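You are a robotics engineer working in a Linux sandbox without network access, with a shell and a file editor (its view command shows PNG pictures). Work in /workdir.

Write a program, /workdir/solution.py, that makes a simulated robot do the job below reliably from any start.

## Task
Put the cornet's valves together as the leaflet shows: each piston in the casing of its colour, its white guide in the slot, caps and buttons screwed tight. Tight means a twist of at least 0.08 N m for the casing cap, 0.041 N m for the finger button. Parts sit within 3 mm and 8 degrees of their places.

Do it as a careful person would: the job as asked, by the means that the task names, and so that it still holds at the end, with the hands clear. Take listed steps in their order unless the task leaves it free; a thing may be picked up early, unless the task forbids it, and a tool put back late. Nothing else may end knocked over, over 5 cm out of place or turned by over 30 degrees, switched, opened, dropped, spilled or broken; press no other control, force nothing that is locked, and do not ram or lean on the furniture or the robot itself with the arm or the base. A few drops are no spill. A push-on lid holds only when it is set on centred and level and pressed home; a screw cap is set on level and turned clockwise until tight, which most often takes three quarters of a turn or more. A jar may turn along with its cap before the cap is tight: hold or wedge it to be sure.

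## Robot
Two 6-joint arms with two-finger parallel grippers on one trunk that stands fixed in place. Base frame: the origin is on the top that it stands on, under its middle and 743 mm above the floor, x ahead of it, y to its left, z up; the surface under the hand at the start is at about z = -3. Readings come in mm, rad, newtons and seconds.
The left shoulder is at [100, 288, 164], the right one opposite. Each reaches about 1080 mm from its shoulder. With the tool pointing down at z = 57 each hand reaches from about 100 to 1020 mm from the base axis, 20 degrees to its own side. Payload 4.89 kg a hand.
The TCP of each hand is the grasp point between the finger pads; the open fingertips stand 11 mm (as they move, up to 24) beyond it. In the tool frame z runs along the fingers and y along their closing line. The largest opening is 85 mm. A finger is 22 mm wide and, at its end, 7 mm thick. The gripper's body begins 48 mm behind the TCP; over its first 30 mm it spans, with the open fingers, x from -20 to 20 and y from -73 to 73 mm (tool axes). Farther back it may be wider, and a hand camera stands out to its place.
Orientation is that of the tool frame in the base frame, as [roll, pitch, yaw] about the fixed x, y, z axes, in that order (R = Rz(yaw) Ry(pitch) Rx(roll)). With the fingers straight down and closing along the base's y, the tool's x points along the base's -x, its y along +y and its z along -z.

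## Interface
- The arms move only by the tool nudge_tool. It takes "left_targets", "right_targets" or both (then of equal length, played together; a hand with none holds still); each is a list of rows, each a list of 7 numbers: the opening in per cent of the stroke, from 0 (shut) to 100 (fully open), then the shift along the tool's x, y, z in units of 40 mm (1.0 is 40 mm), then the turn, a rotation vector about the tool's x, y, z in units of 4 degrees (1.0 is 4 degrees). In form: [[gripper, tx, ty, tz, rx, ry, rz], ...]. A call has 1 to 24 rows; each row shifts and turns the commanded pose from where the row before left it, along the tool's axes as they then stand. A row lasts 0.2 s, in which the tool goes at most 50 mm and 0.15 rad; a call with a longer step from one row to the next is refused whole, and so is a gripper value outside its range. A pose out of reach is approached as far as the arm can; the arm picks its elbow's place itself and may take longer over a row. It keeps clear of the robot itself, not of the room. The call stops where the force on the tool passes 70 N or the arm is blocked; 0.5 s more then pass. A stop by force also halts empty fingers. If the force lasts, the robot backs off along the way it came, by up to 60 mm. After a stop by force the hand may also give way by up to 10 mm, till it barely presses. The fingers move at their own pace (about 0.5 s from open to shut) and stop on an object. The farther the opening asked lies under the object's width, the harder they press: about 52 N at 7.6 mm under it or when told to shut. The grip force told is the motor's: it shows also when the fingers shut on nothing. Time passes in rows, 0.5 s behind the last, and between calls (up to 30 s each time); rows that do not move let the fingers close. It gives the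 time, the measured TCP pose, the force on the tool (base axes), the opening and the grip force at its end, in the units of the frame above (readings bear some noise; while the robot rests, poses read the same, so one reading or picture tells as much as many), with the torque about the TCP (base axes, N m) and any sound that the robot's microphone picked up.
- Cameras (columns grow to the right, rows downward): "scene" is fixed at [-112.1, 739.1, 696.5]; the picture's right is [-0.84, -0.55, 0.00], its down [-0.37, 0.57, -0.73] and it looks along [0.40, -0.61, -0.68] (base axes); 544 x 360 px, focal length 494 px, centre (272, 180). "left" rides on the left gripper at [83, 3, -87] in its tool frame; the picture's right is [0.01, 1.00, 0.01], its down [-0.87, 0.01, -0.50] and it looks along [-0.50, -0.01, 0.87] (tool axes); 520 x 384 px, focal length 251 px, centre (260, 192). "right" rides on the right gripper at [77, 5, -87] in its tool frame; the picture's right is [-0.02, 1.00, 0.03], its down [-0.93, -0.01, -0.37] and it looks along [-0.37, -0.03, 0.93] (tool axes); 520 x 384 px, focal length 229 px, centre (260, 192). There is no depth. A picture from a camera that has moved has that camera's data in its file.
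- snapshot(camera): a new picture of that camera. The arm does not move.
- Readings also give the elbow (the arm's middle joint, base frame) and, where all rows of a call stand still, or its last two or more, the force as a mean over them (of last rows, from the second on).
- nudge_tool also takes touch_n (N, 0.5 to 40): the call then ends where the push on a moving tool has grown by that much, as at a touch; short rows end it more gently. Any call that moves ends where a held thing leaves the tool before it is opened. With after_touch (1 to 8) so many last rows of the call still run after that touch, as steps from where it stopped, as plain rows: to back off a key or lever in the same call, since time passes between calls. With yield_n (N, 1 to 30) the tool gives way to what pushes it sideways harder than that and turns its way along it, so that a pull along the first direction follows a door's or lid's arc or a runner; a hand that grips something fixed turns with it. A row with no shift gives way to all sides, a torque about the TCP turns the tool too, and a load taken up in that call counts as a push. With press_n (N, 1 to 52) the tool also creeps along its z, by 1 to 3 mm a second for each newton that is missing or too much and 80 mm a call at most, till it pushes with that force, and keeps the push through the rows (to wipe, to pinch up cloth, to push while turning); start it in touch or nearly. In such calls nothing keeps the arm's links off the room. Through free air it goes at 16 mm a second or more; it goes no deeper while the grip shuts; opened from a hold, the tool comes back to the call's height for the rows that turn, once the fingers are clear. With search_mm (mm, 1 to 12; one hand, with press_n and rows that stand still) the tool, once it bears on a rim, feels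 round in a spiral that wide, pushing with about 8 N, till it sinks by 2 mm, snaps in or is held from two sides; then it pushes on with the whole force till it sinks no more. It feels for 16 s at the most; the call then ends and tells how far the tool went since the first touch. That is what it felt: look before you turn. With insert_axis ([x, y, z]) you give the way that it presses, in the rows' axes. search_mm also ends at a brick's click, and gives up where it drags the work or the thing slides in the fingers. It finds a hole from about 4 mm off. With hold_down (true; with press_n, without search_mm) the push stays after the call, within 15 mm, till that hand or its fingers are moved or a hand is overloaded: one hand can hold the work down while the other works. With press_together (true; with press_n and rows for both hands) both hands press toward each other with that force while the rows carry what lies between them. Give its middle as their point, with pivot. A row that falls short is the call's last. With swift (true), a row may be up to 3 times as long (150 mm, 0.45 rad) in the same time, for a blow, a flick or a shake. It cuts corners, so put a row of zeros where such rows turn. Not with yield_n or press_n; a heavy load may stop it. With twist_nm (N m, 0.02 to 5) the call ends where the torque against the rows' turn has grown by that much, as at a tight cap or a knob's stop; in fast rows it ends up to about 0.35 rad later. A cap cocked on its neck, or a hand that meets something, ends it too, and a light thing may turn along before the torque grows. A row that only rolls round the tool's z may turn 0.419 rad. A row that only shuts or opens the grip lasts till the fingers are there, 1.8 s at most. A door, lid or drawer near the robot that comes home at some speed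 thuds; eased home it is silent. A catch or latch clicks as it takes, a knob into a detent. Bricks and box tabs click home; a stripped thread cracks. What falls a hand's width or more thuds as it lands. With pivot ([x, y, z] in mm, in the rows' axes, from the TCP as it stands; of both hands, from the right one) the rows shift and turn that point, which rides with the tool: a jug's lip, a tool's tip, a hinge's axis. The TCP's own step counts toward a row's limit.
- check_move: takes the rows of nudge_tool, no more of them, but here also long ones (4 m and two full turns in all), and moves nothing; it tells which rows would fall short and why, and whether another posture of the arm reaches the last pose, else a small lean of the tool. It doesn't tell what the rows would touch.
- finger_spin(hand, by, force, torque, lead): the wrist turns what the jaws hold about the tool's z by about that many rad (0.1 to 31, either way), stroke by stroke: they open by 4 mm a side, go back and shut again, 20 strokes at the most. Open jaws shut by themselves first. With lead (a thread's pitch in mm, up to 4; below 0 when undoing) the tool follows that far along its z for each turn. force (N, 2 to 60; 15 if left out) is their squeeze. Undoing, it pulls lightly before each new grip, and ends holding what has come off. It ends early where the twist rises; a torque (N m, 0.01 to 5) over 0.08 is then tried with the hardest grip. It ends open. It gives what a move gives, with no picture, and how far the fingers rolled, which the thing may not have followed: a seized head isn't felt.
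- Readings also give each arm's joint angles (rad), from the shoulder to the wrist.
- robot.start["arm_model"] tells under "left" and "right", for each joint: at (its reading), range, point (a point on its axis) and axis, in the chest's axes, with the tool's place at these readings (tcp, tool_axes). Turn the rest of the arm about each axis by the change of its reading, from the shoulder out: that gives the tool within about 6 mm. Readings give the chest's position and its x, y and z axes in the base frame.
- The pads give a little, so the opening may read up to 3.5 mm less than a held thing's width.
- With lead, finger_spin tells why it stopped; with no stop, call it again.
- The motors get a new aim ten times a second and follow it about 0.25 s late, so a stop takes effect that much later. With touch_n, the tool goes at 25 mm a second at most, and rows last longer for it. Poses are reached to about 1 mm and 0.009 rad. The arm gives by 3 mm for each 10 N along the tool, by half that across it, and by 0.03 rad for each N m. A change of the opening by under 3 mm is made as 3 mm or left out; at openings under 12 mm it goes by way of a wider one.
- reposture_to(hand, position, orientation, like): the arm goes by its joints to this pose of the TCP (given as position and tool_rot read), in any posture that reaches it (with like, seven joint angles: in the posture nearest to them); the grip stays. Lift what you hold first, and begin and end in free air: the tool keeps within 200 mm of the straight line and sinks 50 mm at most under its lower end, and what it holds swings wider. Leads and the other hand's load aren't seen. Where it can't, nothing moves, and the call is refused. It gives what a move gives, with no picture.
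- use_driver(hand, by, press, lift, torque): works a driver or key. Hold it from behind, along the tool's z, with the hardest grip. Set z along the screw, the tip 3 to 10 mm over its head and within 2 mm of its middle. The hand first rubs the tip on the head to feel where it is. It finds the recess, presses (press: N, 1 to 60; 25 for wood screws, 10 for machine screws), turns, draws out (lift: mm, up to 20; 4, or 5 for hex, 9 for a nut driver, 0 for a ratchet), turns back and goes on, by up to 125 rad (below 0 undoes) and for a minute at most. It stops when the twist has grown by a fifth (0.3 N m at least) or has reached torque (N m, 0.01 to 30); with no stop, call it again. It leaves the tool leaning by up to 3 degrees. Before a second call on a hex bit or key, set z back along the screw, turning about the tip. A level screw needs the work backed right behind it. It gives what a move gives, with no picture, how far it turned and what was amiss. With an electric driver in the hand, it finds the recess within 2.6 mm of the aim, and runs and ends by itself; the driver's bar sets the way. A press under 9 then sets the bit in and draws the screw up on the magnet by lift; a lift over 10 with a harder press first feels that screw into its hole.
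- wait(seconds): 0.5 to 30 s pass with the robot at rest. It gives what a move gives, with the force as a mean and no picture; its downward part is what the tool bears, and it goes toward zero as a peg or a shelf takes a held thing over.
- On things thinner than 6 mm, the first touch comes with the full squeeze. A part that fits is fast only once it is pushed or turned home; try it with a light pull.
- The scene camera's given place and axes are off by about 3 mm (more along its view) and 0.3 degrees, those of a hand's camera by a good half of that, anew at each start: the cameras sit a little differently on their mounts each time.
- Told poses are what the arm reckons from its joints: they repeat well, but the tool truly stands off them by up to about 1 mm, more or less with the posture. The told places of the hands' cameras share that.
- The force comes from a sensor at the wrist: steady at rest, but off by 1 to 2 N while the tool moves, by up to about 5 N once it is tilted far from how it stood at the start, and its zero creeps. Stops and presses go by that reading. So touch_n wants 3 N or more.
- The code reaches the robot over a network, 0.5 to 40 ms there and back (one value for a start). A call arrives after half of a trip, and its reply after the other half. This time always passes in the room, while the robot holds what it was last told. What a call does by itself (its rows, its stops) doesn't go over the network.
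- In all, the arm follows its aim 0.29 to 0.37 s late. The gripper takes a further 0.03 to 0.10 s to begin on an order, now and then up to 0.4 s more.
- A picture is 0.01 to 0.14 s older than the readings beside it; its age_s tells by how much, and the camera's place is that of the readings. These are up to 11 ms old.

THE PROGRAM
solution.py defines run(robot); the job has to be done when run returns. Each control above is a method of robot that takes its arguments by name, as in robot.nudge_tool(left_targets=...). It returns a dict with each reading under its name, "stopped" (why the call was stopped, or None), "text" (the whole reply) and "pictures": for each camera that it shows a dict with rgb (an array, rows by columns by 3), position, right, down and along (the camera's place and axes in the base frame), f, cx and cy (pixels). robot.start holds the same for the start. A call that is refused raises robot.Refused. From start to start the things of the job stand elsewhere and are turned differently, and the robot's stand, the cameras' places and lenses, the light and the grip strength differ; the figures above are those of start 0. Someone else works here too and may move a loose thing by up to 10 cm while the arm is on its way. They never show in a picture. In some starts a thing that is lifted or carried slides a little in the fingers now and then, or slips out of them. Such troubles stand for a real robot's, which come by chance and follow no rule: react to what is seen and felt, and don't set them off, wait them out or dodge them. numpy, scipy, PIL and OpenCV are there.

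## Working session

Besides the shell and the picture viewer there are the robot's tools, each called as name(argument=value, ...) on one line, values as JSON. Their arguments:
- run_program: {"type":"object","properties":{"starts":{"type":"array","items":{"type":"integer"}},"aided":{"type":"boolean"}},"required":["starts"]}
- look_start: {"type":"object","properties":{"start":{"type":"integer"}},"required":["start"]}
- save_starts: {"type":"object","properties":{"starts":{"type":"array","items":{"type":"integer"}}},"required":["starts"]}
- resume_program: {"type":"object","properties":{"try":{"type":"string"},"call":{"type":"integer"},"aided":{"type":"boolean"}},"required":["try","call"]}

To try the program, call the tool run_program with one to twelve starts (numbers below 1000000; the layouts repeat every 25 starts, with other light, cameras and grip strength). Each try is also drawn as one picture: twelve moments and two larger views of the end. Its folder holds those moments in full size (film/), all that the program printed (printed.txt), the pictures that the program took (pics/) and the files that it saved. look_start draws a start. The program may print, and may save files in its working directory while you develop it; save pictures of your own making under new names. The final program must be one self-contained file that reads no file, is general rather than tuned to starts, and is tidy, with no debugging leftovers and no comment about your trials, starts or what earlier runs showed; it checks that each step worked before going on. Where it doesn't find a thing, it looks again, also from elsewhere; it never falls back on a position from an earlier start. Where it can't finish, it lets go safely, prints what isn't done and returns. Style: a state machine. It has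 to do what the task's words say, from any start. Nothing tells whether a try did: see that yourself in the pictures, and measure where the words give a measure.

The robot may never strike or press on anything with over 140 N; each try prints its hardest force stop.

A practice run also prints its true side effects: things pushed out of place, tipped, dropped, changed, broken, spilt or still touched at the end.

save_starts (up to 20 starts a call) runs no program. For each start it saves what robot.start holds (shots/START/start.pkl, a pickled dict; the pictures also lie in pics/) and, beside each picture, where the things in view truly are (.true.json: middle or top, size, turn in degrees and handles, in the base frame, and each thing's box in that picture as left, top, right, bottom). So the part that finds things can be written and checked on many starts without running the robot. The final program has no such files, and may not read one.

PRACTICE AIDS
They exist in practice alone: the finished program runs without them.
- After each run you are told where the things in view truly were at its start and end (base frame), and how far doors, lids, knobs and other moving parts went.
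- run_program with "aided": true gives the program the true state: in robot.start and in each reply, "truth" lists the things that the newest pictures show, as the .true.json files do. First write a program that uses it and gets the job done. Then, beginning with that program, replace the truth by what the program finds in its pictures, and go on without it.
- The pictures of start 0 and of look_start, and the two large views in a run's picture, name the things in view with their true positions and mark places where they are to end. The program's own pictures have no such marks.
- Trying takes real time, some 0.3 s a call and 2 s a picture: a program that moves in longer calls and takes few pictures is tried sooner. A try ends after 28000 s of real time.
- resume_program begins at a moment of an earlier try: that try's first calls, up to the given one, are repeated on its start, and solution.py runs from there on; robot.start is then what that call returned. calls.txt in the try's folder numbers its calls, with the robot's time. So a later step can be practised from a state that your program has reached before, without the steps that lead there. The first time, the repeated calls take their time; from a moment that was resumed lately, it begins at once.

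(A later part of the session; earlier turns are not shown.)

```bash
cd /workdir && cat dev/src/m_arm.py
```

```text
# ---------------------------------------------------------------------------------- moving the arms

class Setback(Exception):
    """A step did not work out; the state machine goes on from what it then sees and feels."""


SQUEEZE = 4.5                # how far under a part's width the fingers are told to close
GIVE = 0.3                   # mm that the arm yields for each newton along the tool
TRAVEL_MARGIN = 12.0
OVER_LOOSE_PARTS = 58.0
SELF_MARGIN = 28.0
SHOULDER_ROOM = 90.0
SHOULDER_TUCKED_IN = 0.25   # from this swing on, the shoulder is turned away from the work
TRAVEL_WEIGHTS = np.array([1.0, 1.0, 0.8, 0.5, 0.5, 0.15])
DETOUR = 0.3                # what a posture costs more each time that a way through it was found blocked


def parked(swing):
    """Joint angles with the arm drawn back and the hand high over the table."""
    return np.array([swing, -0.3, 1.15, 0.85, math.pi / 2, 0.0])


class Arm:
    """One arm with its gripper and camera. It keeps track of the commanded pose, which rows are relative to."""

    def __init__(self, robot, readings, bench, name):
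        self.robot, self.readings, self.bench, self.name, self.side = robot, readings, bench, name, SIDES[name]
        self.aim, self.opening = self.pose, self.gap
        self.unloaded = self.read("wrist_force")
        self.other = None
        self.held = None        # the part in the fingers, in the tool frame
        self.mount_error = np.zeros(6)
        self.cornet = None      # where this arm's own camera sees it

    def read(self, what):
        return np.array(self.readings[f"{self.name}_{what}"], float)

    @property
    def pose(self):
        return Pose(self.read("position"), Rotation.from_euler("xyz", self.read("tool_rot")).as_matrix())

    @property
    def gap(self):
        return float(np.clip(self.read("finger_gap"), 0, FULL_OPENING))

    @property
    def load(self):
        """The force on the tool, less what the sensor last read in free air."""
        return self.read("wrist_force") - self.unloaded

    @property
    def joints(self):
        return joint_angles(self.side, self.aim)

    def links(self):
        return arm_shape(self.side, self.joints)[1]

    def look(self):
        self.readings.update(self.robot.wait(seconds=0.8))
        picture = self.robot.snapshot(camera=self.name)["pictures"][self.name]
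        arms = [Cone(a - r * unit(b - a), b + r * unit(b - a), r + 8) for arm in (self, self.other) for a, b, r in arm.links()[:3]]
        return View(picture, self.pose, self.gap, self.mount_error, arms)

    # Plain moves

    def follow(self, path, opening=None, push=None, **limits):
        """Plays the poses, pushing with that many newtons at most. Gives why it stopped early, or None."""
        self.opening = self.opening if opening is None else float(opening)
        for first in range(0, len(path), 24):
            piece = path[first:first + 24]
            if push:
                limits["touch_n"] = float(np.clip(push + self.load @ unit(piece.p[-1] - self.aim.p), 3, 40))
            try:
                reply = self.robot.nudge_tool(**self.rows(piece), **limits)
            except self.robot.Refused as refusal:
                raise Setback(f"a move was refused: {refusal}")
            self.readings.update(reply)
            miss = norm(self.pose.p - piece.p[-1]) - 2 * GIVE * norm(self.load)
            if reply["stopped"] or miss > 8 or norm(self.pose.turn_to(piece[-1])) > 4:
                self.aim = self.pose
                return reply["stopped"] or "the arm fell short"
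            self.aim = piece[-1].toward(self.pose, 0.5 if norm(self.load) < 1.5 else 0)
        return None

    def rows(self, path):
        starts = Pose.stack([self.aim, path])
        rows = [[100 * self.opening / FULL_OPENING, *start.into(end.p) / 40, *start.turn_to(end) / 4] for start, end in zip(starts, path)]
        return {f"{self.name}_targets": np.array(rows).tolist()}

    def move(self, goal, **limits):
        return self.follow(line_between(self.aim, goal), **limits)

    def grip(self, opening):
        self.follow(Pose.stack([self.aim] * 3), opening)

    def go(self, path):
        """Follows a path through free air."""
        stopped = self.follow(path)
        if stopped:
            raise Setback(f"the {self.name} arm was stopped on its way: {stopped}")
        self.unloaded = self.read("wrist_force")
        self.check_hold()

    def feel(self, goal, push, step=5.0):
        """Moves toward the goal till it pushes with that many newtons. Tells whether that ended the move."""
        stopped = self.follow(line_between(self.aim, goal, step), push=push)
        self.check_hold()
        if stopped and "asked" not in stopped:
            raise Setback(f"the {self.name} arm was stopped: {stopped}")
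        return bool(stopped)

    def close_on(self, part):
        """Shuts the fingers. Tells whether something as wide as the part is between them."""
        self.grip(max(part.width - SQUEEZE, 0))
        return self.grips(part)

    def grips(self, part):
        return abs(self.gap - part.width) < 2.2

    def check_hold(self):
        if self.held and not self.grips(self.held):
            raise Setback(f"the {self.held.kind.name} has left the fingers")

    def let_go(self, opening):
        self.held = None
        self.grip(opening)

    # Room to move

    def hand(self, opening, held=None):
        return np.concatenate([hand_spheres(opening)] + ([held.spheres()] if held else []))

    def body(self, joints, hand):
        """Centres and radii of spheres round the hand, the wrist and the long links."""
        tool, links = arm_shape(self.side, joints)
        wrist = np.concatenate([beads(*link, 4) for link in links[5:]], -2)
        rest = np.concatenate([beads(*link, count) for link, count in zip(links[2:5], (9, 3, 9))], -2)
        return (tool.out(hand[:, :3]), hand[:, 3]), (wrist[..., :3], wrist[..., 3]), (rest[..., :3], rest[..., 3])

    def least_swing(self, solids):
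        """How far outward the arm may swing before its shoulder, which then comes forward, gets near something."""
        swings = np.arange(SHOULDER_TUCKED_IN, -2.0, -0.02)
        shoulder = beads(*arm_shape(self.side, np.outer(swings, np.eye(6)[0]))[1][1], 4)[..., :3]
        free = (distance_to(solids, shoulder, SHOULDER_ROOM).min(-1) >= SHOULDER_ROOM) & bool(self.bench.cornet)
        return swings[max(np.cumprod(free).sum() - 1, 0)]

    def can_stand(self, joints, hand):
        """Which of these postures keep the joints in range and the arm off the robot and the bench."""
        fine = ((joints > JOINT_LOW) & (joints < JOINT_HIGH)).all(-1)
        solids = self.bench.solids()
        fine &= joints[:, 0] > min(self.least_swing(solids), self.joints[0] - 0.002)
        if fine.any():
            groups, links = self.body(joints[fine], hand), arm_shape(self.side, joints[fine])[1]
            *post, thickness = self.other.links()[0]
            pairs = [*itertools.product(groups, (MAST, (*post, thickness + 5))), *itertools.product(groups[:2], links[:3])]
            spare = [(distance_to_segment(centres, start[..., None, :], end[..., None, :]) - radii - radius).min(-1) - SELF_MARGIN
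                     for (centres, radii), (start, end, radius) in pairs]
            spare += [(distance_to(solids, centres, 80.0) - radii).min(-1) - 18 for centres, radii in groups[1:]]
            fine[fine] = np.min(spare, 0) > 0
        return fine

    def passes(self, joints, hand, links):
        """Which of these postures keep clear of these links of the other arm."""
        gaps = [(distance_to_segment(centres, start, end) - radii - radius).min(-1)
                for centres, radii in self.body(joints, hand) for start, end, radius in links]
        return np.min(gaps, 0) > 32

    @staticmethod
    def clearance(poses, hand, solids):
        return (distance_to(solids, poses.out(hand[:, :3]), 60.0) - hand[:, 3]).min(-1)

    def sweep(self, start, end, pace=1.0):
        """Joint angles from start to end, a row apart at that share of the full speed."""
        count = 1
        while True:
            joints = np.linspace(start, end, count + 1)
            poses = arm_shape(self.side, joints)[0]
            turns = Rotation.from_matrix(np.swapaxes(poses.R[:-1], 1, 2) @ poses.R[1:]).magnitude()
            excess = max(norm(np.diff(poses.p, axis=0)).max() / 36, turns.max() / 0.13) / pace
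            if excess <= 1:
                return joints
            count = math.ceil(count * excess)

    def roadmap(self, goal, hand, solids):
        """Postures to pass through on the way to a pose, the present one and the goal's first, and the hand's room at each."""
        ends, rng = Pose.stack([self.aim, goal]), np.random.default_rng(0)
        stops = [ends] + [ends.shifted(rise * UP) for rise in (30, 70, 130, 200, 280, 360)] + [ends.backed(50), ends.backed(120)]
        stops.append(Pose(rng.uniform((180, -400, 240), (600, 400, 480), (40, 3)), tool_axes(rng.uniform(-170, 170, 40))))
        for back in np.linspace(15, 110, 24):
            lean = Rotation.from_rotvec(rng.normal(0, 0.003 * back, 3)).as_matrix()
            stops.append(Pose(ends.backed(back).p + rng.normal(0, 0.1 * back, 3), ends.R @ lean))
        stops = Pose.stack(stops)
        nodes, margins = joint_angles(self.side, stops), self.clearance(stops, hand, solids)
        usable = self.can_stand(nodes, hand) & (margins > TRAVEL_MARGIN)
        usable[usable] = self.passes(nodes[usable], hand, self.other.links())
        usable[:2] = True
        return nodes[usable], np.minimum(margins[usable] - 1.5, TRAVEL_MARGIN)

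    def routes(self, goal):
        """Free ways to a pose, the shortest first. The roadmap's edges are checked only when a way leads along them."""
        hand, solids = self.hand(self.gap, self.held), self.bench.solids()
        nodes, margins = self.roadmap(goal, hand, solids)
        costs = norm((nodes[:, None] - nodes) * TRAVEL_WEIGHTS) + 0.05

        def has_room(joints):
            return self.can_stand(joints, hand).all() and self.passes(joints, hand, self.other.links()).all()

        @functools.cache
        def is_free(a, b):
            joints = np.linspace(nodes[a], nodes[b], 3 * len(self.sweep(nodes[a], nodes[b])))[1:]
            return (self.clearance(arm_shape(self.side, joints)[0], hand, solids).min() > min(margins[a], margins[b])
                    and has_room(joints[norm((joints - nodes[0]) * TRAVEL_WEIGHTS) > getaway]))

        getaway = 0 if has_room(nodes[:1]) else 0.06
        for _ in range(250):
            before, chain = dijkstra(costs, indices=1, return_predecessors=True)[1], [0]
            if before[0] < 0:
                return
            while chain[-1] != 1:
                chain.append(before[chain[-1]])
            edges = sorted(zip(chain, chain[1:]), key=min)
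            struck = next((edge for edge in edges if not is_free(*edge)), None)
            if not struck:
                legs = [self.sweep(nodes[a], nodes[b], np.clip(margins[[a, b]].min() / 8, 0.3, 1)) for a, b in zip(chain, chain[1:])]
                yield arm_shape(self.side, np.concatenate([leg[1:] for leg in legs]))[0]
                struck = max(edges, key=costs.item)
            costs[struck] = costs[struck[::-1]] = 0
            costs[struck, :] += DETOUR * (costs[struck, :] > 0)

    def go_round(self, onward):
        """Goes to the first of these poses, if the robot too finds the way and the other poses in reach."""
        for path in itertools.islice(self.routes(onward[0]), 5):
            if self.robot_agrees(Pose.stack([path, onward])):
                self.go(path)
                return True
        return False

    def robot_agrees(self, path):
        """Asks the robot whether it reaches the path, thinned to one call."""
        thinned = path[np.unique(np.linspace(0, len(path) - 1, 24).round().astype(int))]
        try:
            return "fall short" not in self.robot.check_move(**self.rows(thinned))["text"]
        except self.robot.Refused:
            return False

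    def back_off(self):
        """Draws the hand upward or backward till it and what it holds are in free air."""
        solids, hand = self.bench.solids(), self.hand(self.gap, self.held)

        def worth(path):
            grazing = np.minimum.accumulate(np.minimum(self.clearance(path, hand_spheres(self.opening), solids) + 1, 0))
            room = np.minimum(self.clearance(path, hand, solids), TRAVEL_MARGIN + 3)
            return room + 20 * grazing + 20 * self.can_stand(joint_angles(self.side, path), hand)

        paths = [line_between(self.aim, self.aim.shifted(140 * way), 7) for way in (UP, -self.aim.R[:, 2])]
        path = max(paths, key=lambda path: worth(path).max())
        self.follow(path[:1 + np.argmax(worth(path))])

    def park(self, suits=lambda links: True):
        """Lifts the arm out of the way, to a posture whose links suit. Tells whether there was one."""
        for swing in (0.3, 0.1, -0.1, -0.3, 0.7, -0.7, 1.1, 1.5, 2.0, 2.6):
            joints = parked(swing)
            if not suits(arm_shape(self.side, joints)[1]) or not self.can_stand(joints[None], self.hand(self.opening))[0]:
                continue
            if np.abs(joints - self.joints).max() < 0.02 or self.go_round(arm_shape(self.side, joints[None])[0]):
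                return True
        return False

    def travel(self, goal, then=None, opening=None):
        """Goes to the goal, from where the poses 'then' have to be in reach too. Tells whether there was a way."""
        onward = Pose.stack([goal] if then is None else [goal, then])
        joints, hand = joint_angles(self.side, onward), self.hand(self.gap if opening is None else opening, self.held)
        if not self.can_stand(joints, hand).all():
            return False
        if self.other.aim.p[2] < 500 or not self.passes(joints, hand, self.other.links()).all():
            if not self.other.park(lambda links: self.passes(joints, hand, links).all()):
                return False
        if opening is not None and opening < self.opening:
            self.grip(opening)
        if not self.go_round(onward):
            return False
        if opening is not None and opening > self.opening:
            self.grip(opening)
        return True

    # Looking closely

    def viewpoints(self, target, radius, pitches, without):
        """Poses from which the camera sees a ball round the target, the way to the camera at each, and how good the view is."""
        yaw, pitch, depth = np.array(list(itertools.product(range(0, 360, 15), pitches, (45, 70, 105, 150, 210)))).T
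        poses = Pose.putting(np.c_[38 - 0.25 * depth, 0 * depth, depth], target, tool_axes(yaw, pitch))
        hand, solids = self.hand(FULL_OPENING), self.bench.solids()
        poses = poses[self.clearance(poses, hand, solids) > TRAVEL_MARGIN + 3]
        poses = poses[poses.out(hand[:, :3])[..., 2].min(-1) > self.bench.level + OVER_LOOSE_PARTS]
        poses = poses[self.can_stand(joint_angles(self.side, poses), hand)]
        sights = poses.out(CAMERA_PLACE) - target
        rim = target + radius * np.r_[heading(np.arange(0, 360, 60)), [UP]]
        rays = rim[:, None] + unit(sights[:, None] + target - rim)[:, :, None] * np.arange(8, 170, 8)[:, None]
        hidden = distance_to(self.bench.solids(without), rays, 10.0) < 1
        for start, end, thickness in arm_shape(self.side, joint_angles(self.side, poses))[1][:3]:
            hidden |= distance_to_segment(rays, start[:, None, None], end[:, None, None]) < thickness + 5
        return poses, unit(sights), (1.02 - hidden.any(-1).mean(-1)) ** 3 / norm(sights)

    def look_around(self, target, radius, count, pitches=(-20, 0, 20, 40), without=None, side=None):
        """Takes close pictures of a place from different sides, or from as near as it can to one side."""
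        poses, sights, worth = self.viewpoints(target, radius, pitches, without)
        if side is not None:
            worth *= np.exp(-(angle_between(sights, side) / 30) ** 2)
        views = []
        for _ in range(count + 8):
            if len(views) == count or not worth.any():
                break
            best = np.argmax(worth)
            if self.travel(poses[best], opening=FULL_OPENING):
                views.append(self.look())
                worth *= np.minimum(angle_between(sights, sights[best]) / 55, 1)
            worth[angle_between(sights, sights[best]) < 8] = 0
        return views
```

```bash
cd /workdir && cat dev/src/p_fitting.py
```

```text
# --------------------------------------------------------------------------- fitting a part by feel

GENTLE, FIRM, HARD = 4.0, 20.0, 40.0     # newtons


def rings_of(*radii):
    """Sideways offsets to try: none at first, then ever wider."""
    counts = [max(6, round(2 * math.pi * radius / 1.3)) for radius in radii]
    return np.concatenate([np.zeros((1, 3))] + [r * heading(np.arange(n) * 360 / n) for r, n in zip(radii, counts)])


class Fitting:
    """An arm that works on one valve with the part that it holds. Heights are those of the part's foot over the rim."""

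    def __init__(self, arm, valve, visit):
        self.arm, self.valve, self.visit, self.hold = arm, valve, visit, arm.held
        self.kind, self.size = self.hold.kind, self.hold.size
        self.way = visit.pose.R @ (EY if self.hold.guide is None else self.hold.guide)
        self.offset, self.spin = np.zeros(3), 0.0

    def pose(self, height):
        centre = self.valve.at(self.arm.cornet, height + self.kind.height / 2) + self.offset
        return placings(self.hold, centre, UP, turn(UP, self.spin) @ self.way)

    def foot(self, pose):
        return self.hold.carried_by(pose).at(0) - self.valve.at(self.arm.cornet, 0)

    @property
    def height(self):
        return self.foot(self.arm.pose)[2] / self.size

    def press_to(self, height, push, step=1.0):
        """Lowers the part to a height, or till it bears with that push. Tells whether it does."""
        return self.arm.feel(self.pose(height - GIVE * push), push, step)

    def sinks(self, top, end):
        """Lowers the part gently past something that high. Tells whether it got to the end; if not, it is lifted again."""
        touched = self.arm.feel(self.pose(top + 3), FIRM / 2) or self.press_to(end, GENTLE)
        if touched and self.height > top + 1.5:      # it hangs lower in the fingers than was thought
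            self.hold = replace(self.hold, centre=self.hold.centre - (self.height - top - 0.5) * self.size * self.hold.axis)
        elif touched and self.kind is PISTON and self.height < top - 0.5:       # past the chamfer, the fit is close
            self.press_to(end, FIRM)
            if end + 2 < self.height < top - 2.5:
                self.press_to(end, HARD)
        if self.height < end + 2:
            return True
        self.arm.move(self.pose(top + 3))
        return False

    def finds_way(self, top, end, offsets=rings_of(1.2, 2.4, 3.6), confirmed=lambda: True):
        """Tries the offsets till the part sinks from top to end."""
        for self.offset in self.offset + offsets @ axes_round(UP, self.visit.pose.R[:, 0]).T:
            if self.sinks(top, end):
                if confirmed():
                    if norm(self.arm.load[:2]) > 2:
                        self.offset = self.foot(self.arm.pose) * [1, 1, 0]
                    return True
                self.arm.move(self.pose(top + 3))
        return False

    def slide_to(self, height, spin):
        """Moves a piston along its bore. A close fit lets it turn only meanwhile."""
        self.spin = spin
        self.arm.feel(self.pose(height), HARD)
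        self.offset = self.offset + GIVE / 2 * self.arm.load * [1, 1, 0]

    def finds_slot(self):
        """Slides a piston down, turned a little farther each time, till its guide sinks into the slot."""
        on_rim = -GUIDE_HEIGHTS[0]
        for spin in (0, 6, -6, 12, -12, 18, -18, 24, -24):
            self.slide_to(on_rim + 35, (self.spin + spin) / 2)
            self.slide_to(on_rim + 4, spin)
            self.press_to(on_rim - 8, max(self.arm.load[2], 0) + FIRM / 2)
            if self.height < on_rim - 4.5:
                return True
        return False

    def is_on_stem(self):
        """A button that is on the stem cannot be moved sideways."""
        here = self.arm.aim
        for way in (here.R[:, 1], -here.R[:, 1]):
            held_back = self.arm.feel(here.shifted(4 * way), 3, 0.7)
            self.arm.move(here)
            if not held_back:
                return False
        return True

    def insert(self):
        """Brings the part to its seat. Tells whether it got there."""
        if self.kind is SPRING:
            return self.finds_way(0, self.foot(self.visit.pose)[2] / self.size + GIVE * GENTLE)
        if self.kind is PISTON:
            return self.finds_way(0, -10) and self.finds_slot()
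        if self.kind is BUTTON:
            return self.finds_way(STEM_TOP, BUTTON.seat, confirmed=self.is_on_stem)
        if not self.finds_way(STEM_TOP, STEM_TOP - CAP.height - 2):
            return False
        if not self.finds_way(0, CAP.seat, rings_of(0.9)):
            self.offset = np.zeros(3)       # the stem leads it onto the neck when the fingers open
            self.arm.move(self.pose(2))
        return True

    def stroke_range(self, opening):
        """How many degrees the fingers can turn each way between the other valves."""
        spins = np.arange(45)
        poses = placings(holds(self.kind, self.size)[0], self.valve.at(self.arm.cornet, self.kind.seat + self.kind.height / 2), UP,
                         turn(UP, np.r_[spins, -spins]) @ self.way)
        others = [solid for valve in self.arm.bench.valves if valve is not self.valve for part in valve.parts for solid in part.solids]
        hand = working_hand(self.hold.width, opening)
        free = (self.arm.clearance(poses, hand, others) > 1.8) & (self.arm.clearance(poses, hand, self.arm.bench.fixed) > 1.2)
        free &= self.arm.can_stand(joint_angles(self.arm.side, poses), hand)
        return max(12, np.cumprod(free.reshape(2, -1).all(0)).sum())

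    @property
    def twist(self):
        return self.arm.read("wrist_torque")[2]

    def tighten(self):
        """Turns the part clockwise, stroke by stroke, till it is tight. Gives the twist that it then bears, or None."""
        arm, kind, opening = self.arm, self.kind, self.hold.width + 5
        reach, height, turned = self.stroke_range(opening), self.height, 0.0
        arm.held = None
        while turned < 1500:
            slack, start, self.spin = self.twist, arm.pose, -reach
            stiff = arm.move(self.pose(height), twist_nm=1.2 * kind.twist)
            turned += angle_between(start.R[:, 1], arm.pose.R[:, 1])
            self.spin = wrap(bearing(arm.pose.R[:, 1]) - bearing(self.way))
            while stiff and self.spin > -reach and self.twist - slack < 2 * kind.twist + 0.03:
                self.spin -= 1.5
                arm.follow(Pose.stack([self.pose(height)] * 3))
            twist = self.twist - slack
            if twist >= 2 * kind.twist + 0.03:
                return twist
            arm.grip(opening)
            self.hold, self.offset, self.spin, height = holds(kind, self.size)[0], np.zeros(3), reach, kind.seat
            arm.move(self.pose(height))
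            if not arm.close_on(self.hold):
                raise Setback(f"the {kind.name} is no longer on the {self.valve.colour} valve")
        arm.held = self.hold
        return None

    def press_on_top(self, clear):
        """Presses on the part with the fingertips, coming from that high. Gives by how much it stands proud of its seat."""
        arm, kind = self.arm, self.kind
        opening = 13.0 if kind is CAP else 0.0
        on_top = Pose.putting((0, 0 if opening else 3.5, fingertip(opening)), self.valve.at(arm.cornet, kind.seat + kind.height),
                              axes_round(-UP, self.visit.pose.R[:, 0]))
        if not arm.travel(on_top.shifted(clear * UP), on_top, opening):
            raise Setback(f"the fingertips do not get at the {self.valve.colour} valve's {kind.name}")
        for push in (FIRM / 2, HARD):
            arm.feel(on_top.shifted(-(GIVE * push + 4) * UP), push, 1.5)
            proud = arm.pose.p[2] - on_top.p[2]
            if proud < 1.5:
                break
        arm.move(arm.aim.shifted(25 * UP))
        return proud
```

```bash
cd /workdir && cat dev/src/z_job.py
```

```text
# -------------------------------------------------------------------------------- the state machine

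# Where the left hand looks from at first: x, y, z, yaw, pitch. The right hand mirrors it.
SURVEY = ((300, 158, 290, -35, 35), (340, 10, 290, 15, 45), (340, 60, 320, -5, 15), (350, 80, 310, -170, 0),
          (130, 140, 305, -150, 0), (230, 50, 280, 0, 0), (200, 170, 280, 110, 0), (230, 270, 280, 60, 20),
          (330, 290, 305, 90, 20), (480, 235, 320, 110, 20))


class State(enum.Enum):
    SURVEY = enum.auto()
    SIGHT_VALVES = enum.auto()
    CHOOSE = enum.auto()
    SEARCH = enum.auto()
    EXAMINE = enum.auto()
    PICK = enum.auto()
    CARRY = enum.auto()
    SET_DOWN = enum.auto()
    INSERT = enum.auto()
    TIGHTEN = enum.auto()
    RELEASE = enum.auto()
    CHECK = enum.auto()
    RECOVER = enum.auto()
    FINISH = enum.auto()
    END = enum.auto()


# How often a state may be entered with no part fitted in between.
MOST_VISITS = {State.SURVEY: 4, State.SEARCH: 28, State.EXAMINE: 50, State.INSERT: 7, State.RECOVER: 12}


class Job:
    """Each state is the method of its name, which gives the next state or raises a Setback."""

    def __init__(self, robot):
        self.bench, readings = Bench(), dict(robot.start)
        self.arms = left, right = [Arm(robot, readings, self.bench, name) for name in SIDES]
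        left.other, right.other = right, left
        self.visits = collections.Counter()
        self.overview = {arm: [] for arm in self.arms}
        self.spots = grid(*(np.arange(low, high, 3) for low, high in zip(*BENCH_AREA)))
        self.hope = np.ones(self.spots.shape[:2])       # how likely it is that a part lies unnoticed on each spot
        self.arm = right
        self.kind = self.part = self.valve = self.fitting = None
        self.picks = []         # the visits made to take a part, since the last one was fitted
        self.tries = 0          # at fitting the part as it is now held

    def run(self):
        state = State.SURVEY
        while state is not State.END:
            self.visits[state] += 1
            if self.visits[state] > MOST_VISITS.get(state, math.inf):
                state = State.FINISH
            try:
                state = getattr(self, state.name.lower())()
            except Setback as setback:
                print(f"Setback: {setback}.")
                state = State.RECOVER

    # Getting to know the bench

    def survey(self):
        bench, again = self.bench, self.visits[State.SURVEY] - 1
        for arm in reversed(self.arms):
            for x, y, z, yaw, pitch in SURVEY:
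                place = np.array([x + 15.0 * again, y * arm.side, z + 25 * again])
                if arm.travel(Pose(place, tool_axes((yaw - 12 * again) * arm.side, pitch))):
                    self.overview[arm].append(arm.look())
        views = sum(self.overview.values(), [])
        leaflet = find_leaflet(views, bench.level)
        for arm in self.arms:
            leaflet = leaflet and calibrate_camera(self.overview[arm], leaflet)
        bench.leaflet = leaflet
        if not leaflet or not find_boards(views, bench):
            raise Setback("the leaflet, the cornet and the racks were not all found")
        bench.fixed = bench.fixed_things()
        return State.SIGHT_VALVES

    def sight_valves(self):
        bench, views = self.bench, []
        bench.parts = [Part(PISTON, bench.size, bench.rack.at((x, 0, RACK_FLOOR + PISTON.height / 2))) for x in RACK_PLACES]
        for arm in self.arms:
            own = arm.look_around(bench.cornet.at((RIM_HEIGHT + 2) * UP), 10, 5, (-15, 0, 15, 30))
            arm.cornet, match = fit_rims(own, bench.cornet) if len(own) > 2 else (None, 0)
            if match < 0.28:
                raise Setback(f"the {arm.name} hand's camera does not make out the casings")
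            views += own
        size = np.mean([arm.cornet.size for arm in self.arms])
        for arm in self.arms:
            arm.cornet = Fixture(arm.cornet.at(RIM_HEIGHT * UP) - size * RIM_HEIGHT * UP, arm.cornet.yaw, size)
        bench.settle(Fixture(np.mean([arm.cornet.origin for arm in self.arms], 0), self.arm.cornet.yaw, size))
        colours = name_colours([tint_of(views, bench.cornet.at((0, y, RIM_HEIGHT - 20)), 11.7 * size) for y in CASING_PLACES])
        bench.valves = sorted(map(Valve, CASING_PLACES, colours), key=lambda valve: -abs(valve.place))
        self.spots[..., 2] = bench.floor(self.spots)
        self.hope *= distance_to(bench.uprights(), self.spots + 8 * UP) > 5
        self.take_stock(sum(self.overview.values(), []), 0.2)
        return State.CHOOSE

    def take_stock(self, views, sharp_enough=0.8):
        """Adds guesses at the parts that the views show, and forgets those that they show to be gone."""
        if len(views) < 2:
            return
        bench = self.bench
        clears = [view.clear_of(bench.uprights()) for view in views]

        def sharpness(points):
            return sum(view.sample(clear, points) * np.minimum(220 / norm(points - view.camera.p), 1) ** 2 for view, clear in zip(views, clears))

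        shown = sharpness(self.spots + 8 * UP)
        self.hope *= np.exp(-np.minimum(shown, 2))
        parts = [part for part in bench.parts if part.kind is PISTON or not part.strength or sharpness(part.centre) < 2.5
                 or guess_at(views, clears, bench, part.centre, SMALL_KINDS).strength > CONVINCING]
        kinds = ORDER if bench.count(PISTON) < len(bench.valves) else SMALL_KINDS
        guesses = [guess_at(views, clears, bench, spot, kinds) for spot in tangled_spots(views, clears, self.spots, shown > sharp_enough)]
        bench.parts = []
        for part in sorted(parts + [guess for guess in guesses if guess.strength > 2], key=lambda part: -part.credit):
            if not any(part.overlaps(other) for other in bench.parts):
                bench.parts.append(part)

    def suspect(self, place):
        """Something that was here has gone, most likely not far."""
        self.hope += (self.hope > 0) * 2 / (1 + (norm((self.spots - place)[..., :2]) / 110) ** 4)

    # Finding the next part

    def choose(self):
        self.valve = min(self.bench.valves, key=lambda valve: len(valve.parts))
        if not self.valve.lacks:
            return State.FINISH
        self.kind = self.valve.lacks[0]

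        def promise(part):
            if part.kind is self.kind:
                return part.strength
            return part.strength / 2 if not part.examined and part.strength < 28 and PISTON not in (part.kind, self.kind) else 0

        self.part = max(self.bench.parts, key=promise, default=None)
        searches, missed = self.visits[State.SEARCH], self.hope.max() > 1.2
        if not self.part or promise(self.part) < max(6 - searches / 5, missed * 2 * (CONVINCING - searches)):
            return State.SEARCH
        arms = self.arms_near(self.part.centre)
        self.arm, _ = next(grasps(arms, self.part, self.valve, 12), (arms[0], None))
        return State.EXAMINE

    def arms_near(self, place):
        return sorted(self.arms, key=lambda arm: -arm.side * place[1])

    def close_views(self, arm, place, radius, without=None):
        views = arm.look_around(place, radius, 4, without=without)
        return views if len(views) > 2 else views + arm.other.look_around(place, radius, 4 - len(views), without=without)

    def search(self):
        spot = self.spots.reshape(-1, 3)[np.argmax(blur(self.hope, 12) * self.hope ** 0.3)]
        views = self.close_views(self.arms_near(spot)[0], spot + 10 * UP, 25)
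        self.hope[norm(self.spots - spot) < 45] *= 0.3
        self.take_stock(views)
        return State.CHOOSE

    def examine(self):
        bench, guess = self.bench, self.part
        views, part = [], replace(guess, strength=0)
        for arm in (self.arm, self.arm.other):
            views += self.close_views(arm, guess.at(62) if guess.kind is PISTON else guess.centre, 10, guess)
            if len(views) > 1 and guess.kind is PISTON:
                part = refine(views, guess, (2, 2, 1), 2 * bool(guess.tilt))
            elif len(views) > 1:
                part = recognise(views, bench, guess.centre, SMALL_KINDS)
            if not CONVINCING / 2 < part.strength < 2.2 * CONVINCING:
                break
        if part.strength < CONVINCING:
            part = replace(guess, strength=0)
            if guess.credit > 2 * CONVINCING:
                self.suspect(guess.centre)
        self.part = replace(part.straightened(), examined=True)
        bench.note(self.part, guess)
        self.take_stock(views)
        if self.part.strength and part.kind is PISTON:
            self.part = self.read_piston(self.part, views)
            self.valve = next(valve for valve in bench.valves if valve.colour == self.part.colour)
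        bench.note(self.part)
        return State.PICK if part.strength and part.kind is self.kind is self.valve.lacks[0] else State.CHOOSE

    def read_piston(self, piston, views):
        """The piston with its colour and, if it stands, the way of its guide, for which the camera goes round it."""
        piston = replace(piston, colour=name_colours([tint_of(views, piston.at(52), 8.3 * piston.size, piston.axis)])[0], guide=None)
        if piston.tilt > 20:
            return piston
        for attempt in range(6):
            ways, contrast, facing = guide_profile(views, piston)
            best = np.argmax(contrast)
            if contrast[best] > 0.6 - 0.04 * attempt and facing[best] > 0.93 - 0.15 * attempt:
                return replace(piston, guide=ways[best])
            side = ways[best if contrast[best] > 0.6 or attempt % 2 else np.argmin(facing)]
            views = views + self.arm.look_around(piston.at(62), 10, 1, (-40, -20, 0, 20, 40), piston, side + 0.7 * UP)
        raise Setback("the piston's guide was not seen")

    # Handling it

    def pick(self):
        part = self.part
        untried = ((arm, visit) for arm, visit in grasps([self.arm, self.arm.other], part, self.valve)
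                   if not any(map(visit.is_like, self.picks[-5:])))
        for arm, visit in itertools.islice(untried, 40):
            if arm.travel(visit.hover, visit.pose, visit.opening):
                break
        else:
            self.bench.note(replace(part, strength=CONVINCING))       # others of its kind come first
            self.picks.clear()
            raise Setback(f"no hand gets at the {part.kind.name}")
        self.arm, self.tries = arm, 0
        self.picks.append(visit)
        blocked = arm.feel(visit.pose, visit.push, 3.0) and norm(arm.pose.p - visit.pose.p) > 3
        if blocked or not arm.close_on(part):
            arm.let_go(visit.opening)
            arm.move(visit.hover)
            self.suspect(part.centre)
            raise Setback(f"the {part.kind.name} is not where it was seen")
        self.bench.parts.remove(part)
        arm.held = part.seen_from(arm.pose).between_pads()
        arm.go(line_between(arm.aim, visit.hover, 6))
        return State.CARRY

    def carry(self):
        arm, self.fitting = self.arm, None
        for visit in itertools.islice(fittings(arm, arm.held, self.valve, self.bench.solids()), 8):
            if arm.travel(visit.hover, visit.pose):
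                self.check_piston_in_hand()
                self.fitting = Fitting(arm, self.valve, visit)
                return State.INSERT
        return State.SET_DOWN

    def check_piston_in_hand(self):
        """A piston is long, so its foot goes far astray if it tips in the fingers. With other parts, feeling will do."""
        arm, before = self.arm, self.arm.held
        if before.kind is PISTON:
            arm.held = seen_in_hand(arm.look(), before)
            if arm.held is not before:
                raise Setback("the piston has slid in the fingers")

    def set_down(self):
        arm, self.fitting = self.arm, None
        solids, spots = self.bench.solids(), free_spots(arm)
        offers = [itertools.islice(restings(arm, arm.held, stance, spots, solids), 6) for stance in STANCES]
        for visit in itertools.chain(*offers, self.picks[-1:]):
            if arm.travel(visit.hover, visit.pose):
                self.check_piston_in_hand()
                arm.feel(visit.pose, 3, 2.0)
                self.bench.parts.append(arm.held.carried_by(arm.pose))
                arm.let_go(visit.opening)
                arm.go(line_between(arm.aim, visit.hover, 6))
                return State.CHOOSE
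        raise Setback(f"there is no room to set the {arm.held.kind.name} down")

    def insert(self):
        self.tries += 1
        if not self.fitting.insert():
            raise Setback(f"the {self.kind.name} does not go to its seat in the {self.valve.colour} valve")
        return State.TIGHTEN if self.kind.twist else State.RELEASE

    def tighten(self):
        twist = self.fitting.tighten()
        if not twist:
            raise Setback(f"the {self.kind.name} of the {self.valve.colour} valve does not get tight")
        print(f"The {self.valve.colour} valve's {self.kind.name} is tight at {twist:.2f} N m.")
        return State.RELEASE

    def release(self):
        arm = self.arm
        arm.let_go(self.fitting.visit.opening)
        if self.kind is SPRING and arm.close_on(self.fitting.hold):
            arm.held = self.fitting.hold
            raise Setback("the spring has not dropped into its casing")
        self.valve.fill(self.bench.cornet)
        arm.back_off()
        return State.CHECK

    def check(self):
        """Makes sure that the part is in its seat, be it that it was put there or that it slipped over the valve."""
        kind, valve, fitting, self.fitting = self.kind, self.valve, self.fitting, None
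        slipped = kind in valve.lacks
        if slipped:
            valve.fill(self.bench.cornet)
        if kind is SPRING:      # out of the fingers' reach in the casing; one that slipped is there if it is nowhere else
            for _ in range(3 * slipped):
                self.search()
            proud = -math.inf if slipped and self.bench.count(SPRING) > len(self.bench.valves) else 0
        else:
            proud = fitting.press_on_top(22 + 0.7 * kind.height * slipped)
        if proud < -4.2:
            self.suspect(valve.parts.pop().centre)
            raise Setback(f"the {kind.name} is not in the {valve.colour} valve")
        if proud > 3 or slipped and kind.twist:
            fitted = valve.parts.pop()
            self.part = replace(fitted, centre=fitted.centre + (proud + 1) * UP)
            self.bench.note(self.part)
            return State.PICK
        self.visits.clear()
        self.picks.clear()
        return State.CHOOSE

    # When something went wrong, and the end

    def recover(self):
        if not self.bench.valves:
            return State.SURVEY
        arm = self.arm
        if arm.held and not arm.grips(arm.held):
            arm.held = None
            self.suspect(arm.pose.p)
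            self.bench.note(replace(self.part, strength=CONVINCING, examined=False))     # it may have dropped back
        arm.back_off()
        if arm.held:
            return State.SET_DOWN if self.tries > (self.kind is PISTON) else State.CARRY
        return State.CHECK if self.fitting else State.CHOOSE

    def finish(self):
        with contextlib.suppress(Setback):
            self.recover()
            if self.arm.held:
                self.set_down()
        for arm in self.arms:
            with contextlib.suppress(Setback):
                arm.park()
        missing = [f"the {valve.colour} valve's {kind.name}" for valve in self.bench.valves for kind in valve.lacks]
        if not self.bench.valves:
            print("Not done: the cornet's valves were not found.")
        else:
            print(f"Not done: {', '.join(missing)}." if missing else "The valves are put together.")
        return State.END


def run(robot):
    Job(robot).run()
```

```bash
cd /workdir && cat dev/src/n_plans.py dev/src/b_robot_model.py
```

```text
# --------------------------------------------------------------- planning how to take and put a part

ALL_ROUND = np.arange(0, 360, 15)
OVER_THE_VALVES = 50.0


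@dataclass(frozen=True)
class Visit:
    """A pose at which the fingers close or open, and the free pose from which a straight move leads to it."""
    pose: Pose
    hover: Pose
    opening: float
    push: float = 4.0       # newtons at which that move counts as blocked

    def is_like(self, other):
        return norm(self.pose.p - other.pose.p) < 10 and norm(self.pose.turn_to(other.pose)) < 12


@functools.cache
def holds(kind, size):
    """Ways for a part to sit between the pads, in the tool frame; the square and central ones come first."""
    low, high, radius = kind.sections[-1]
    tip, usual, ranked = fingertip(2 * radius * size), kind.bite * size / 2, []
    for lean, ahead, back in itertools.product(range(-170, 181, 10), (0, -2, 2, -4, 4, -7, 7, -9, 9), (usual, 6.5, 2.8, 1.6, 0.8, 0)):
        axis, pinch = turn(EY, lean) @ -UP, np.array([ahead, 0, tip - back])
        hold = Part(kind, size, pinch - (kind.height - kind.bite) / 2 * size * axis, axis)
        line = hold.at(np.arange(low, high, 0.25)[:, None])
        bite = np.count_nonzero((np.abs(line[:, 0]) < PAD_HALF_WIDTH) & (line[:, 2] < tip)) / 4
        if bite >= 6:
            ranked.append((abs(lean) + 3 * abs(ahead) + 3 * abs(back - usual), hold))
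    return [hold for _, hold in sorted(ranked, key=lambda entry: entry[0])]


def placings(hold, centre, axis, ways):
    """Tool poses that give a held part this centre and axis and turn its guide, or else the closing line, these ways."""
    mark = EY if hold.guide is None else hold.guide
    return Pose.putting(hold.centre, centre, axes_round(axis, ways) @ axes_round(hold.axis, mark).T)


def working_hand(width, opening):
    """The room that the hand needs to close on a part; all but the pads get a margin."""
    spheres = np.concatenate([*finger_pieces(width), hand_spheres(opening)])
    return spheres + np.outer(spheres[:, 3] > 0, (0, 0, 0, 2))


def visits(arm, poses, hold, solids, rise, spares=(14, 8)):
    """Those of the poses at which the hand has room to close or open round the part, the handiest first."""
    poses = poses[poses.R[:, 2, 2] < -0.45]
    for opening in (max(hold.width + spare, 13) for spare in spares):
        hand = working_hand(hold.width, opening)
        gaps = distance_to(solids, poses.out(hand[:, :3]), 55.0) - hand[:, 3]
        free = gaps.min(-1) > 1
        joints = joint_angles(arm.side, poses[free])
        if np.isnan(joints).any(-1).all():
            continue
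        effort = np.log(1 + np.exp(-gaps[free] / 4).sum(-1)) + 0.5 * norm((joints - parked(0.6)) * TRAVEL_WEIGHTS)
        order = np.argsort(effort)
        for pose in poses[free][order][arm.can_stand(joints[order], hand)]:
            overhangs = [solid for solid in solids if solid.bounds[0, 2] > pose.out(hold.top)[2]]
            for way in (UP, -pose.R[:, 2]):
                path = line_between(pose, pose.shifted(rise * way), 6)
                if (abs(way @ pose.R[:, 1]) < 0.1 and arm.clearance(path, hand, solids).min() > 1
                        and arm.clearance(path, hold.spheres(), overhangs).min() > 1
                        and arm.can_stand(joint_angles(arm.side, path[-1:]), hand)[0]):
                    yield Visit(pose, path[-1], opening)
                    break
                if hold.kind is PISTON:     # it comes out of a hole
                    break
        poses = poses[~free]


def fittings(arm, hold, valve, solids):
    """Visits that bring a held part as near to its seat in the valve as the fingers can."""
    kind, cornet = hold.kind, arm.cornet
    if kind.twist and hold.tilt < 172 or kind is PISTON and hold.guide is None:
        return
    spins = np.array([SLOT] if kind is PISTON else [0, 180] if kind.twist else ALL_ROUND)
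    for foot in {SPRING: (-20, -17), PISTON: (-61,)}.get(kind, (kind.seat,)):
        poses = placings(hold, valve.at(cornet, foot + kind.height / 2), UP, heading(cornet.yaw + spins))
        for visit in visits(arm, poses, hold, solids, (OVER_THE_VALVES - foot) * hold.size, (6,)):
            if norm((visit.hover.p - visit.pose.p)[:2]) < 0.1:
                yield visit


def free_spots(arm, without=None):
    """Empty places on the table where this arm can work from straight above."""
    bench = arm.bench
    spots = grid(np.arange(140, 520, 20), np.arange(-440, 441, 20), bench.level).reshape(-1, 3)
    spots = spots[arm.can_stand(joint_angles(arm.side, Pose.putting(30 * UP, spots, tool_axes(0))), hand_spheres(FULL_OPENING))]
    room = distance_to(bench.solids(without)[1:], spots + 10 * UP, 70.0)
    worth = room - np.abs(norm((spots - arm_base(arm.side))[:, :2]) - 480) / 10
    chosen = []
    for spot in spots[np.argsort(-np.where(room > 35, worth, -np.inf))][:np.count_nonzero(room > 35)]:
        if len(chosen) < 3 and all(norm(spot - other) > 90 for other in chosen):
            chosen.append(spot)
    return chosen


STANCES = ((0, 0), (0, 1.5), (0, 3), (0, 4.5), (90, 0), (90, 2.5), (100, 2.5), (100, 5), (180, 0), (180, 3))   # the best first


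def restings(arm, hold, stance, spots, solids):
    """Visits that set a held part down on one of the spots: with that tilt, and that high over the table."""
    tilt, drop = stance
    closings, hand = heading(ALL_ROUND), working_hand(hold.width, hold.width + 8)
    axes = turn(closings, -tilt * np.sign(hold.axis[0] or 1)) @ UP
    for spot in spots:
        centres = spot + np.outer(resting_height(hold.kind, axes) * hold.size + drop, UP)
        poses = placings(replace(hold, guide=None), centres, axes, closings)
        if arm.clearance(poses[0], hand, solids[:1]) < 1:
            return
        if 0 < tilt < 180:      # it has to lie so that the hand can then come at it from its top
            later = Pose.putting(25 * UP, spot + 25 * UP, tool_axes(bearing(axes), -55))
            poses = poses[arm.can_stand(joint_angles(arm.side, later), hand) & (arm.clearance(later, hand, solids) > 8)]
        yield from visits(arm, poses, hold, solids, 45)


def grasps(arms, part, valve, most=None):
    """Arms and visits that take a part: first so that it can be fitted at once, then so that it can be stood up."""
    solids, spares = arms[0].bench.solids(part), (8,) if part.kind is PISTON else (14, 8)
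    closings = turn(part.axis, ALL_ROUND) @ unit(np.cross(part.axis, UP) + 1e-6 * EY)
    rise, takes = max(45, 0.9 * part.kind.height * part.size * part.axis[2]), []
    for hold, arm in itertools.product(holds(part.kind, part.size)[:most], arms):
        for number, visit in enumerate(visits(arm, placings(hold, part.centre, part.axis, closings), hold, solids, rise, spares)):
            if number == 0:
                takes.append((arm, hold, visit))
            fits = any(fittings(arm, part.seen_from(visit.pose), valve, solids))
            if fits:
                yield arm, visit
            if part.guide is None and (not fits or number == 2):
                break
    spots = {arm: free_spots(arm, part) for arm in arms}
    for stance, (arm, hold, visit) in itertools.product(STANCES, takes):
        if any(restings(arm, hold, stance, spots[arm], solids)):
            yield arm, visit
    if not most:
        yield from ((arm, visit) for arm in arms for visit in pinches(arm, part, solids))


def pinches(arm, part, solids):
    """Visits at which just the pads' ends get at a part in a tight corner; the fingers may brush its sides."""
    low, high, _ = part.kind.sections[-1]
    opening = max(part.width + 4, 13)
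    hand = np.concatenate([*finger_pieces(part.width), hand_spheres(opening)])
    least, most = np.array([(-200, 200), (-200, 200), (low + 2, high - 2), (-9, 9), (0, 6), (0, 1)]).T

    def approaches(rows, distances):
        spin, lean, along, ahead, back, climb = np.clip(rows, least, most).T
        axes = turn(part.axis, spin) @ axes_round(-part.axis, across(part.axis)[0]) @ turn(EY, lean)
        poses = Pose.putting(np.c_[ahead, 0 * ahead, fingertip(part.width) - back], part.at(along[:, None]), axes)
        way = unit(-axes[..., 2] * (1 - np.outer(1 - climb, UP)))
        return [poses.shifted(distance * way) for distance in distances]

    def room(rows, distances=(0, 8, 16, 28)):
        return np.min([arm.clearance(poses, hand, solids) - distance / 12 for poses, distance in zip(approaches(rows, distances), distances)], 0)

    def worth(rows):
        stands = sum(arm.can_stand(joint_angles(arm.side, poses), hand) * 1 for poses in approaches(rows, (0, 28)))
        return np.minimum(room(rows), 2.5) + 10 * (stands - 2) + 0.1 * np.minimum(rows[:, 4], 10 - np.abs(rows[:, 3])).clip(-9, 3)

    seeds = np.random.default_rng(0).uniform(least, most, (12000, len(least)))
    seeds = seeds[approaches(seeds, (0,))[0].R[:, 2, 2] < -0.3]
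    seeds = seeds[np.argsort(-room(seeds, (0,)))[:200]]
    for row, score in sorted((maximise(worth, seed, (6, 6, 1, 2, 1.5, 0.3)) for seed in seeds[np.argsort(-worth(seeds))[:4]]),
                             key=lambda found: -found[1]):
        if score > -0.8:
            pose, hover = approaches(row[None], (0, 28))
            yield Visit(pose[0], hover[0], opening, push=15.0)


# ------------------------------------------------------------------------------------- robot model

SIDES = {"left": 1, "right": -1}
UPPER_ARM, FOREARM, WRIST_ASIDE, WRIST_LINK, TOOL_LENGTH = 425.0, 392.0, 134.0, 100.0, 242.0
JOINT_LOW = np.array([-2.9, -1.6, 0.3, -1.1, 0.35, -3.0])
JOINT_HIGH = np.array([2.9, 1.9, 2.82, 4.7, 2.8, 3.0])
JOINT_STEP = math.radians(0.1)
FULL_OPENING = 85.0
PAD_HALF_WIDTH = 11.0
MAST = (np.array([0.0, 0.0, 70.0]), np.array([-175.0, 0.0, 860.0]), 22)
CAMERA_PLACE = np.array([80.0, 3.0, -87.0])


def arm_base(side):
    return np.array([60.0, 420.0 * side, 164.0])


def joint_angles(side, tool):
    """Inverse kinematics with the elbow up; NaN where a pose is out of reach."""
    z, x = tool.R[..., 2], tool.R[..., 0]
    wrist = tool.p - TOOL_LENGTH * z - arm_base(side)
    with np.errstate(invalid="ignore"):
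        swing = bearing(wrist) + side * np.degrees(np.arcsin(WRIST_ASIDE / norm(wrist[..., :2])))
        ahead = heading(swing)
        inward = -side * np.cross(UP, ahead)
        link = unit(side * np.cross(inward, z))
        reach = wrist - WRIST_LINK * link
        a, c = dot(reach, ahead), reach[..., 2]
        elbow = np.arccos((a * a + c * c - UPPER_ARM ** 2 - FOREARM ** 2) / (2 * UPPER_ARM * FOREARM))
    shoulder = np.arctan2(a, c) - np.arctan2(FOREARM * np.sin(elbow), UPPER_ARM + FOREARM * np.cos(elbow))
    bend = shoulder + elbow - np.arctan2(-link[..., 2], dot(link, ahead))
    roll = -side * np.arctan2(dot(np.cross(-link, x), z), dot(-link, x))
    return np.stack([-side * np.radians(swing), shoulder, elbow, bend, np.arccos(np.clip(dot(z, inward), -1, 1)), roll], -1)


def arm_shape(side, joints):
    """Forward kinematics: the tool's pose, and the links as (start, end, radius) from the base out."""
    swing, shoulder, elbow, bend, tip, roll = np.moveaxis(joints[..., None], -2, 0)
    ahead = heading(np.degrees(-side * swing[..., 0]))
    inward = -side * np.cross(UP, ahead)
    base = arm_base(side) + 0 * ahead
    knee = base + UPPER_ARM * (np.sin(shoulder) * ahead + np.cos(shoulder) * UP)
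    cuff = knee + FOREARM * (np.sin(shoulder + elbow) * ahead + np.cos(shoulder + elbow) * UP)
    link = np.cos(shoulder + elbow - bend) * ahead - np.sin(shoulder + elbow - bend) * UP
    wrist = cuff + WRIST_ASIDE * inward + WRIST_LINK * link
    z = np.cos(tip) * inward + np.sin(tip) * side * np.cross(link, inward)
    x = -np.cos(roll) * link + side * np.sin(roll) * np.cross(z, link)
    links = [(base - 170 * UP, base + 20 * UP, 62), (base + 38 * inward, base + 158 * inward, 52),
             (base + 138 * inward, knee + 138 * inward, 55), (knee + 27 * inward, knee + 150 * inward, 58),
             (knee + 7 * inward, cuff + 7 * inward, 45), (cuff - 13 * inward, cuff + 127 * inward, 50),
             (wrist - 120 * link, wrist, 42), (wrist - 20 * z, wrist + 70 * z, 42)]
    return Pose(wrist + TOOL_LENGTH * z, np.stack([x, np.cross(z, x), z], -1)), links


def fingertip(opening):
    """How far the fingertips stand beyond the TCP."""
    return math.sqrt(57.15 ** 2 - (opening / 2 - 5.1) ** 2) - 32.2


def beads(start, end, radius, count):
    """Spheres (x, y, z, radius) along a line."""
    share = np.linspace(0, 1, count)[:, None]
    centres = np.asarray(start, float)[..., None, :] * (1 - share) + np.asarray(end, float)[..., None, :] * share
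    return np.concatenate([centres, np.full((*centres.shape[:-1], 1), float(radius))], -1)


def finger_pieces(opening):
    """The convex pieces of both fingers, each as spheres in the tool frame; the pads come first."""
    y, tip = opening / 2, fingertip(opening)
    pad = [beads((-PAD_HALF_WIDTH, y + back, tip - up), (PAD_HALF_WIDTH, y + back, tip - up), 0, 3 if up else 5)
           for back in (0, 7.3) for up in (0, 8, 18, 36)]
    pad_back = [beads((x, y + 9, tip - 11), (x, y + 10, tip - 40), 4.5, 4) for x in (-5, 5)]
    knuckle = [beads((x, y + 10, tip - 43), (x, y + 25, tip - 48), 7, 2) for x in (-8, 8)]
    outer = [beads((x, y + 25, tip - 48), (x, 52 + y / 3, -66 - y / 3), 8, 4) for x in (-7, 7)]
    inner = [beads((x, y + 8, tip - 44), (x, 13, -80), 7, 3) for x in (-13, 13)]
    return [np.concatenate(piece) * [1, sign, 1, 1] for piece in (pad, pad_back, knuckle, outer, inner) for sign in (1, -1)]


HAND_BODY = np.concatenate([
    beads((0, -24, -70), (0, 24, -70), 22, 3), beads((0, 0, -108), (0, 0, -135), 41, 2),
    beads((-41, -5, -98), (-41, 5, -110), 19, 2), beads((45, 0, -104), (55, 0, -102), 16, 2),
    beads((80, -10, -101), (80, 14, -101), 26, 2)])


def hand_spheres(opening):
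    return np.concatenate([*finger_pieces(opening), HAND_BODY])
```

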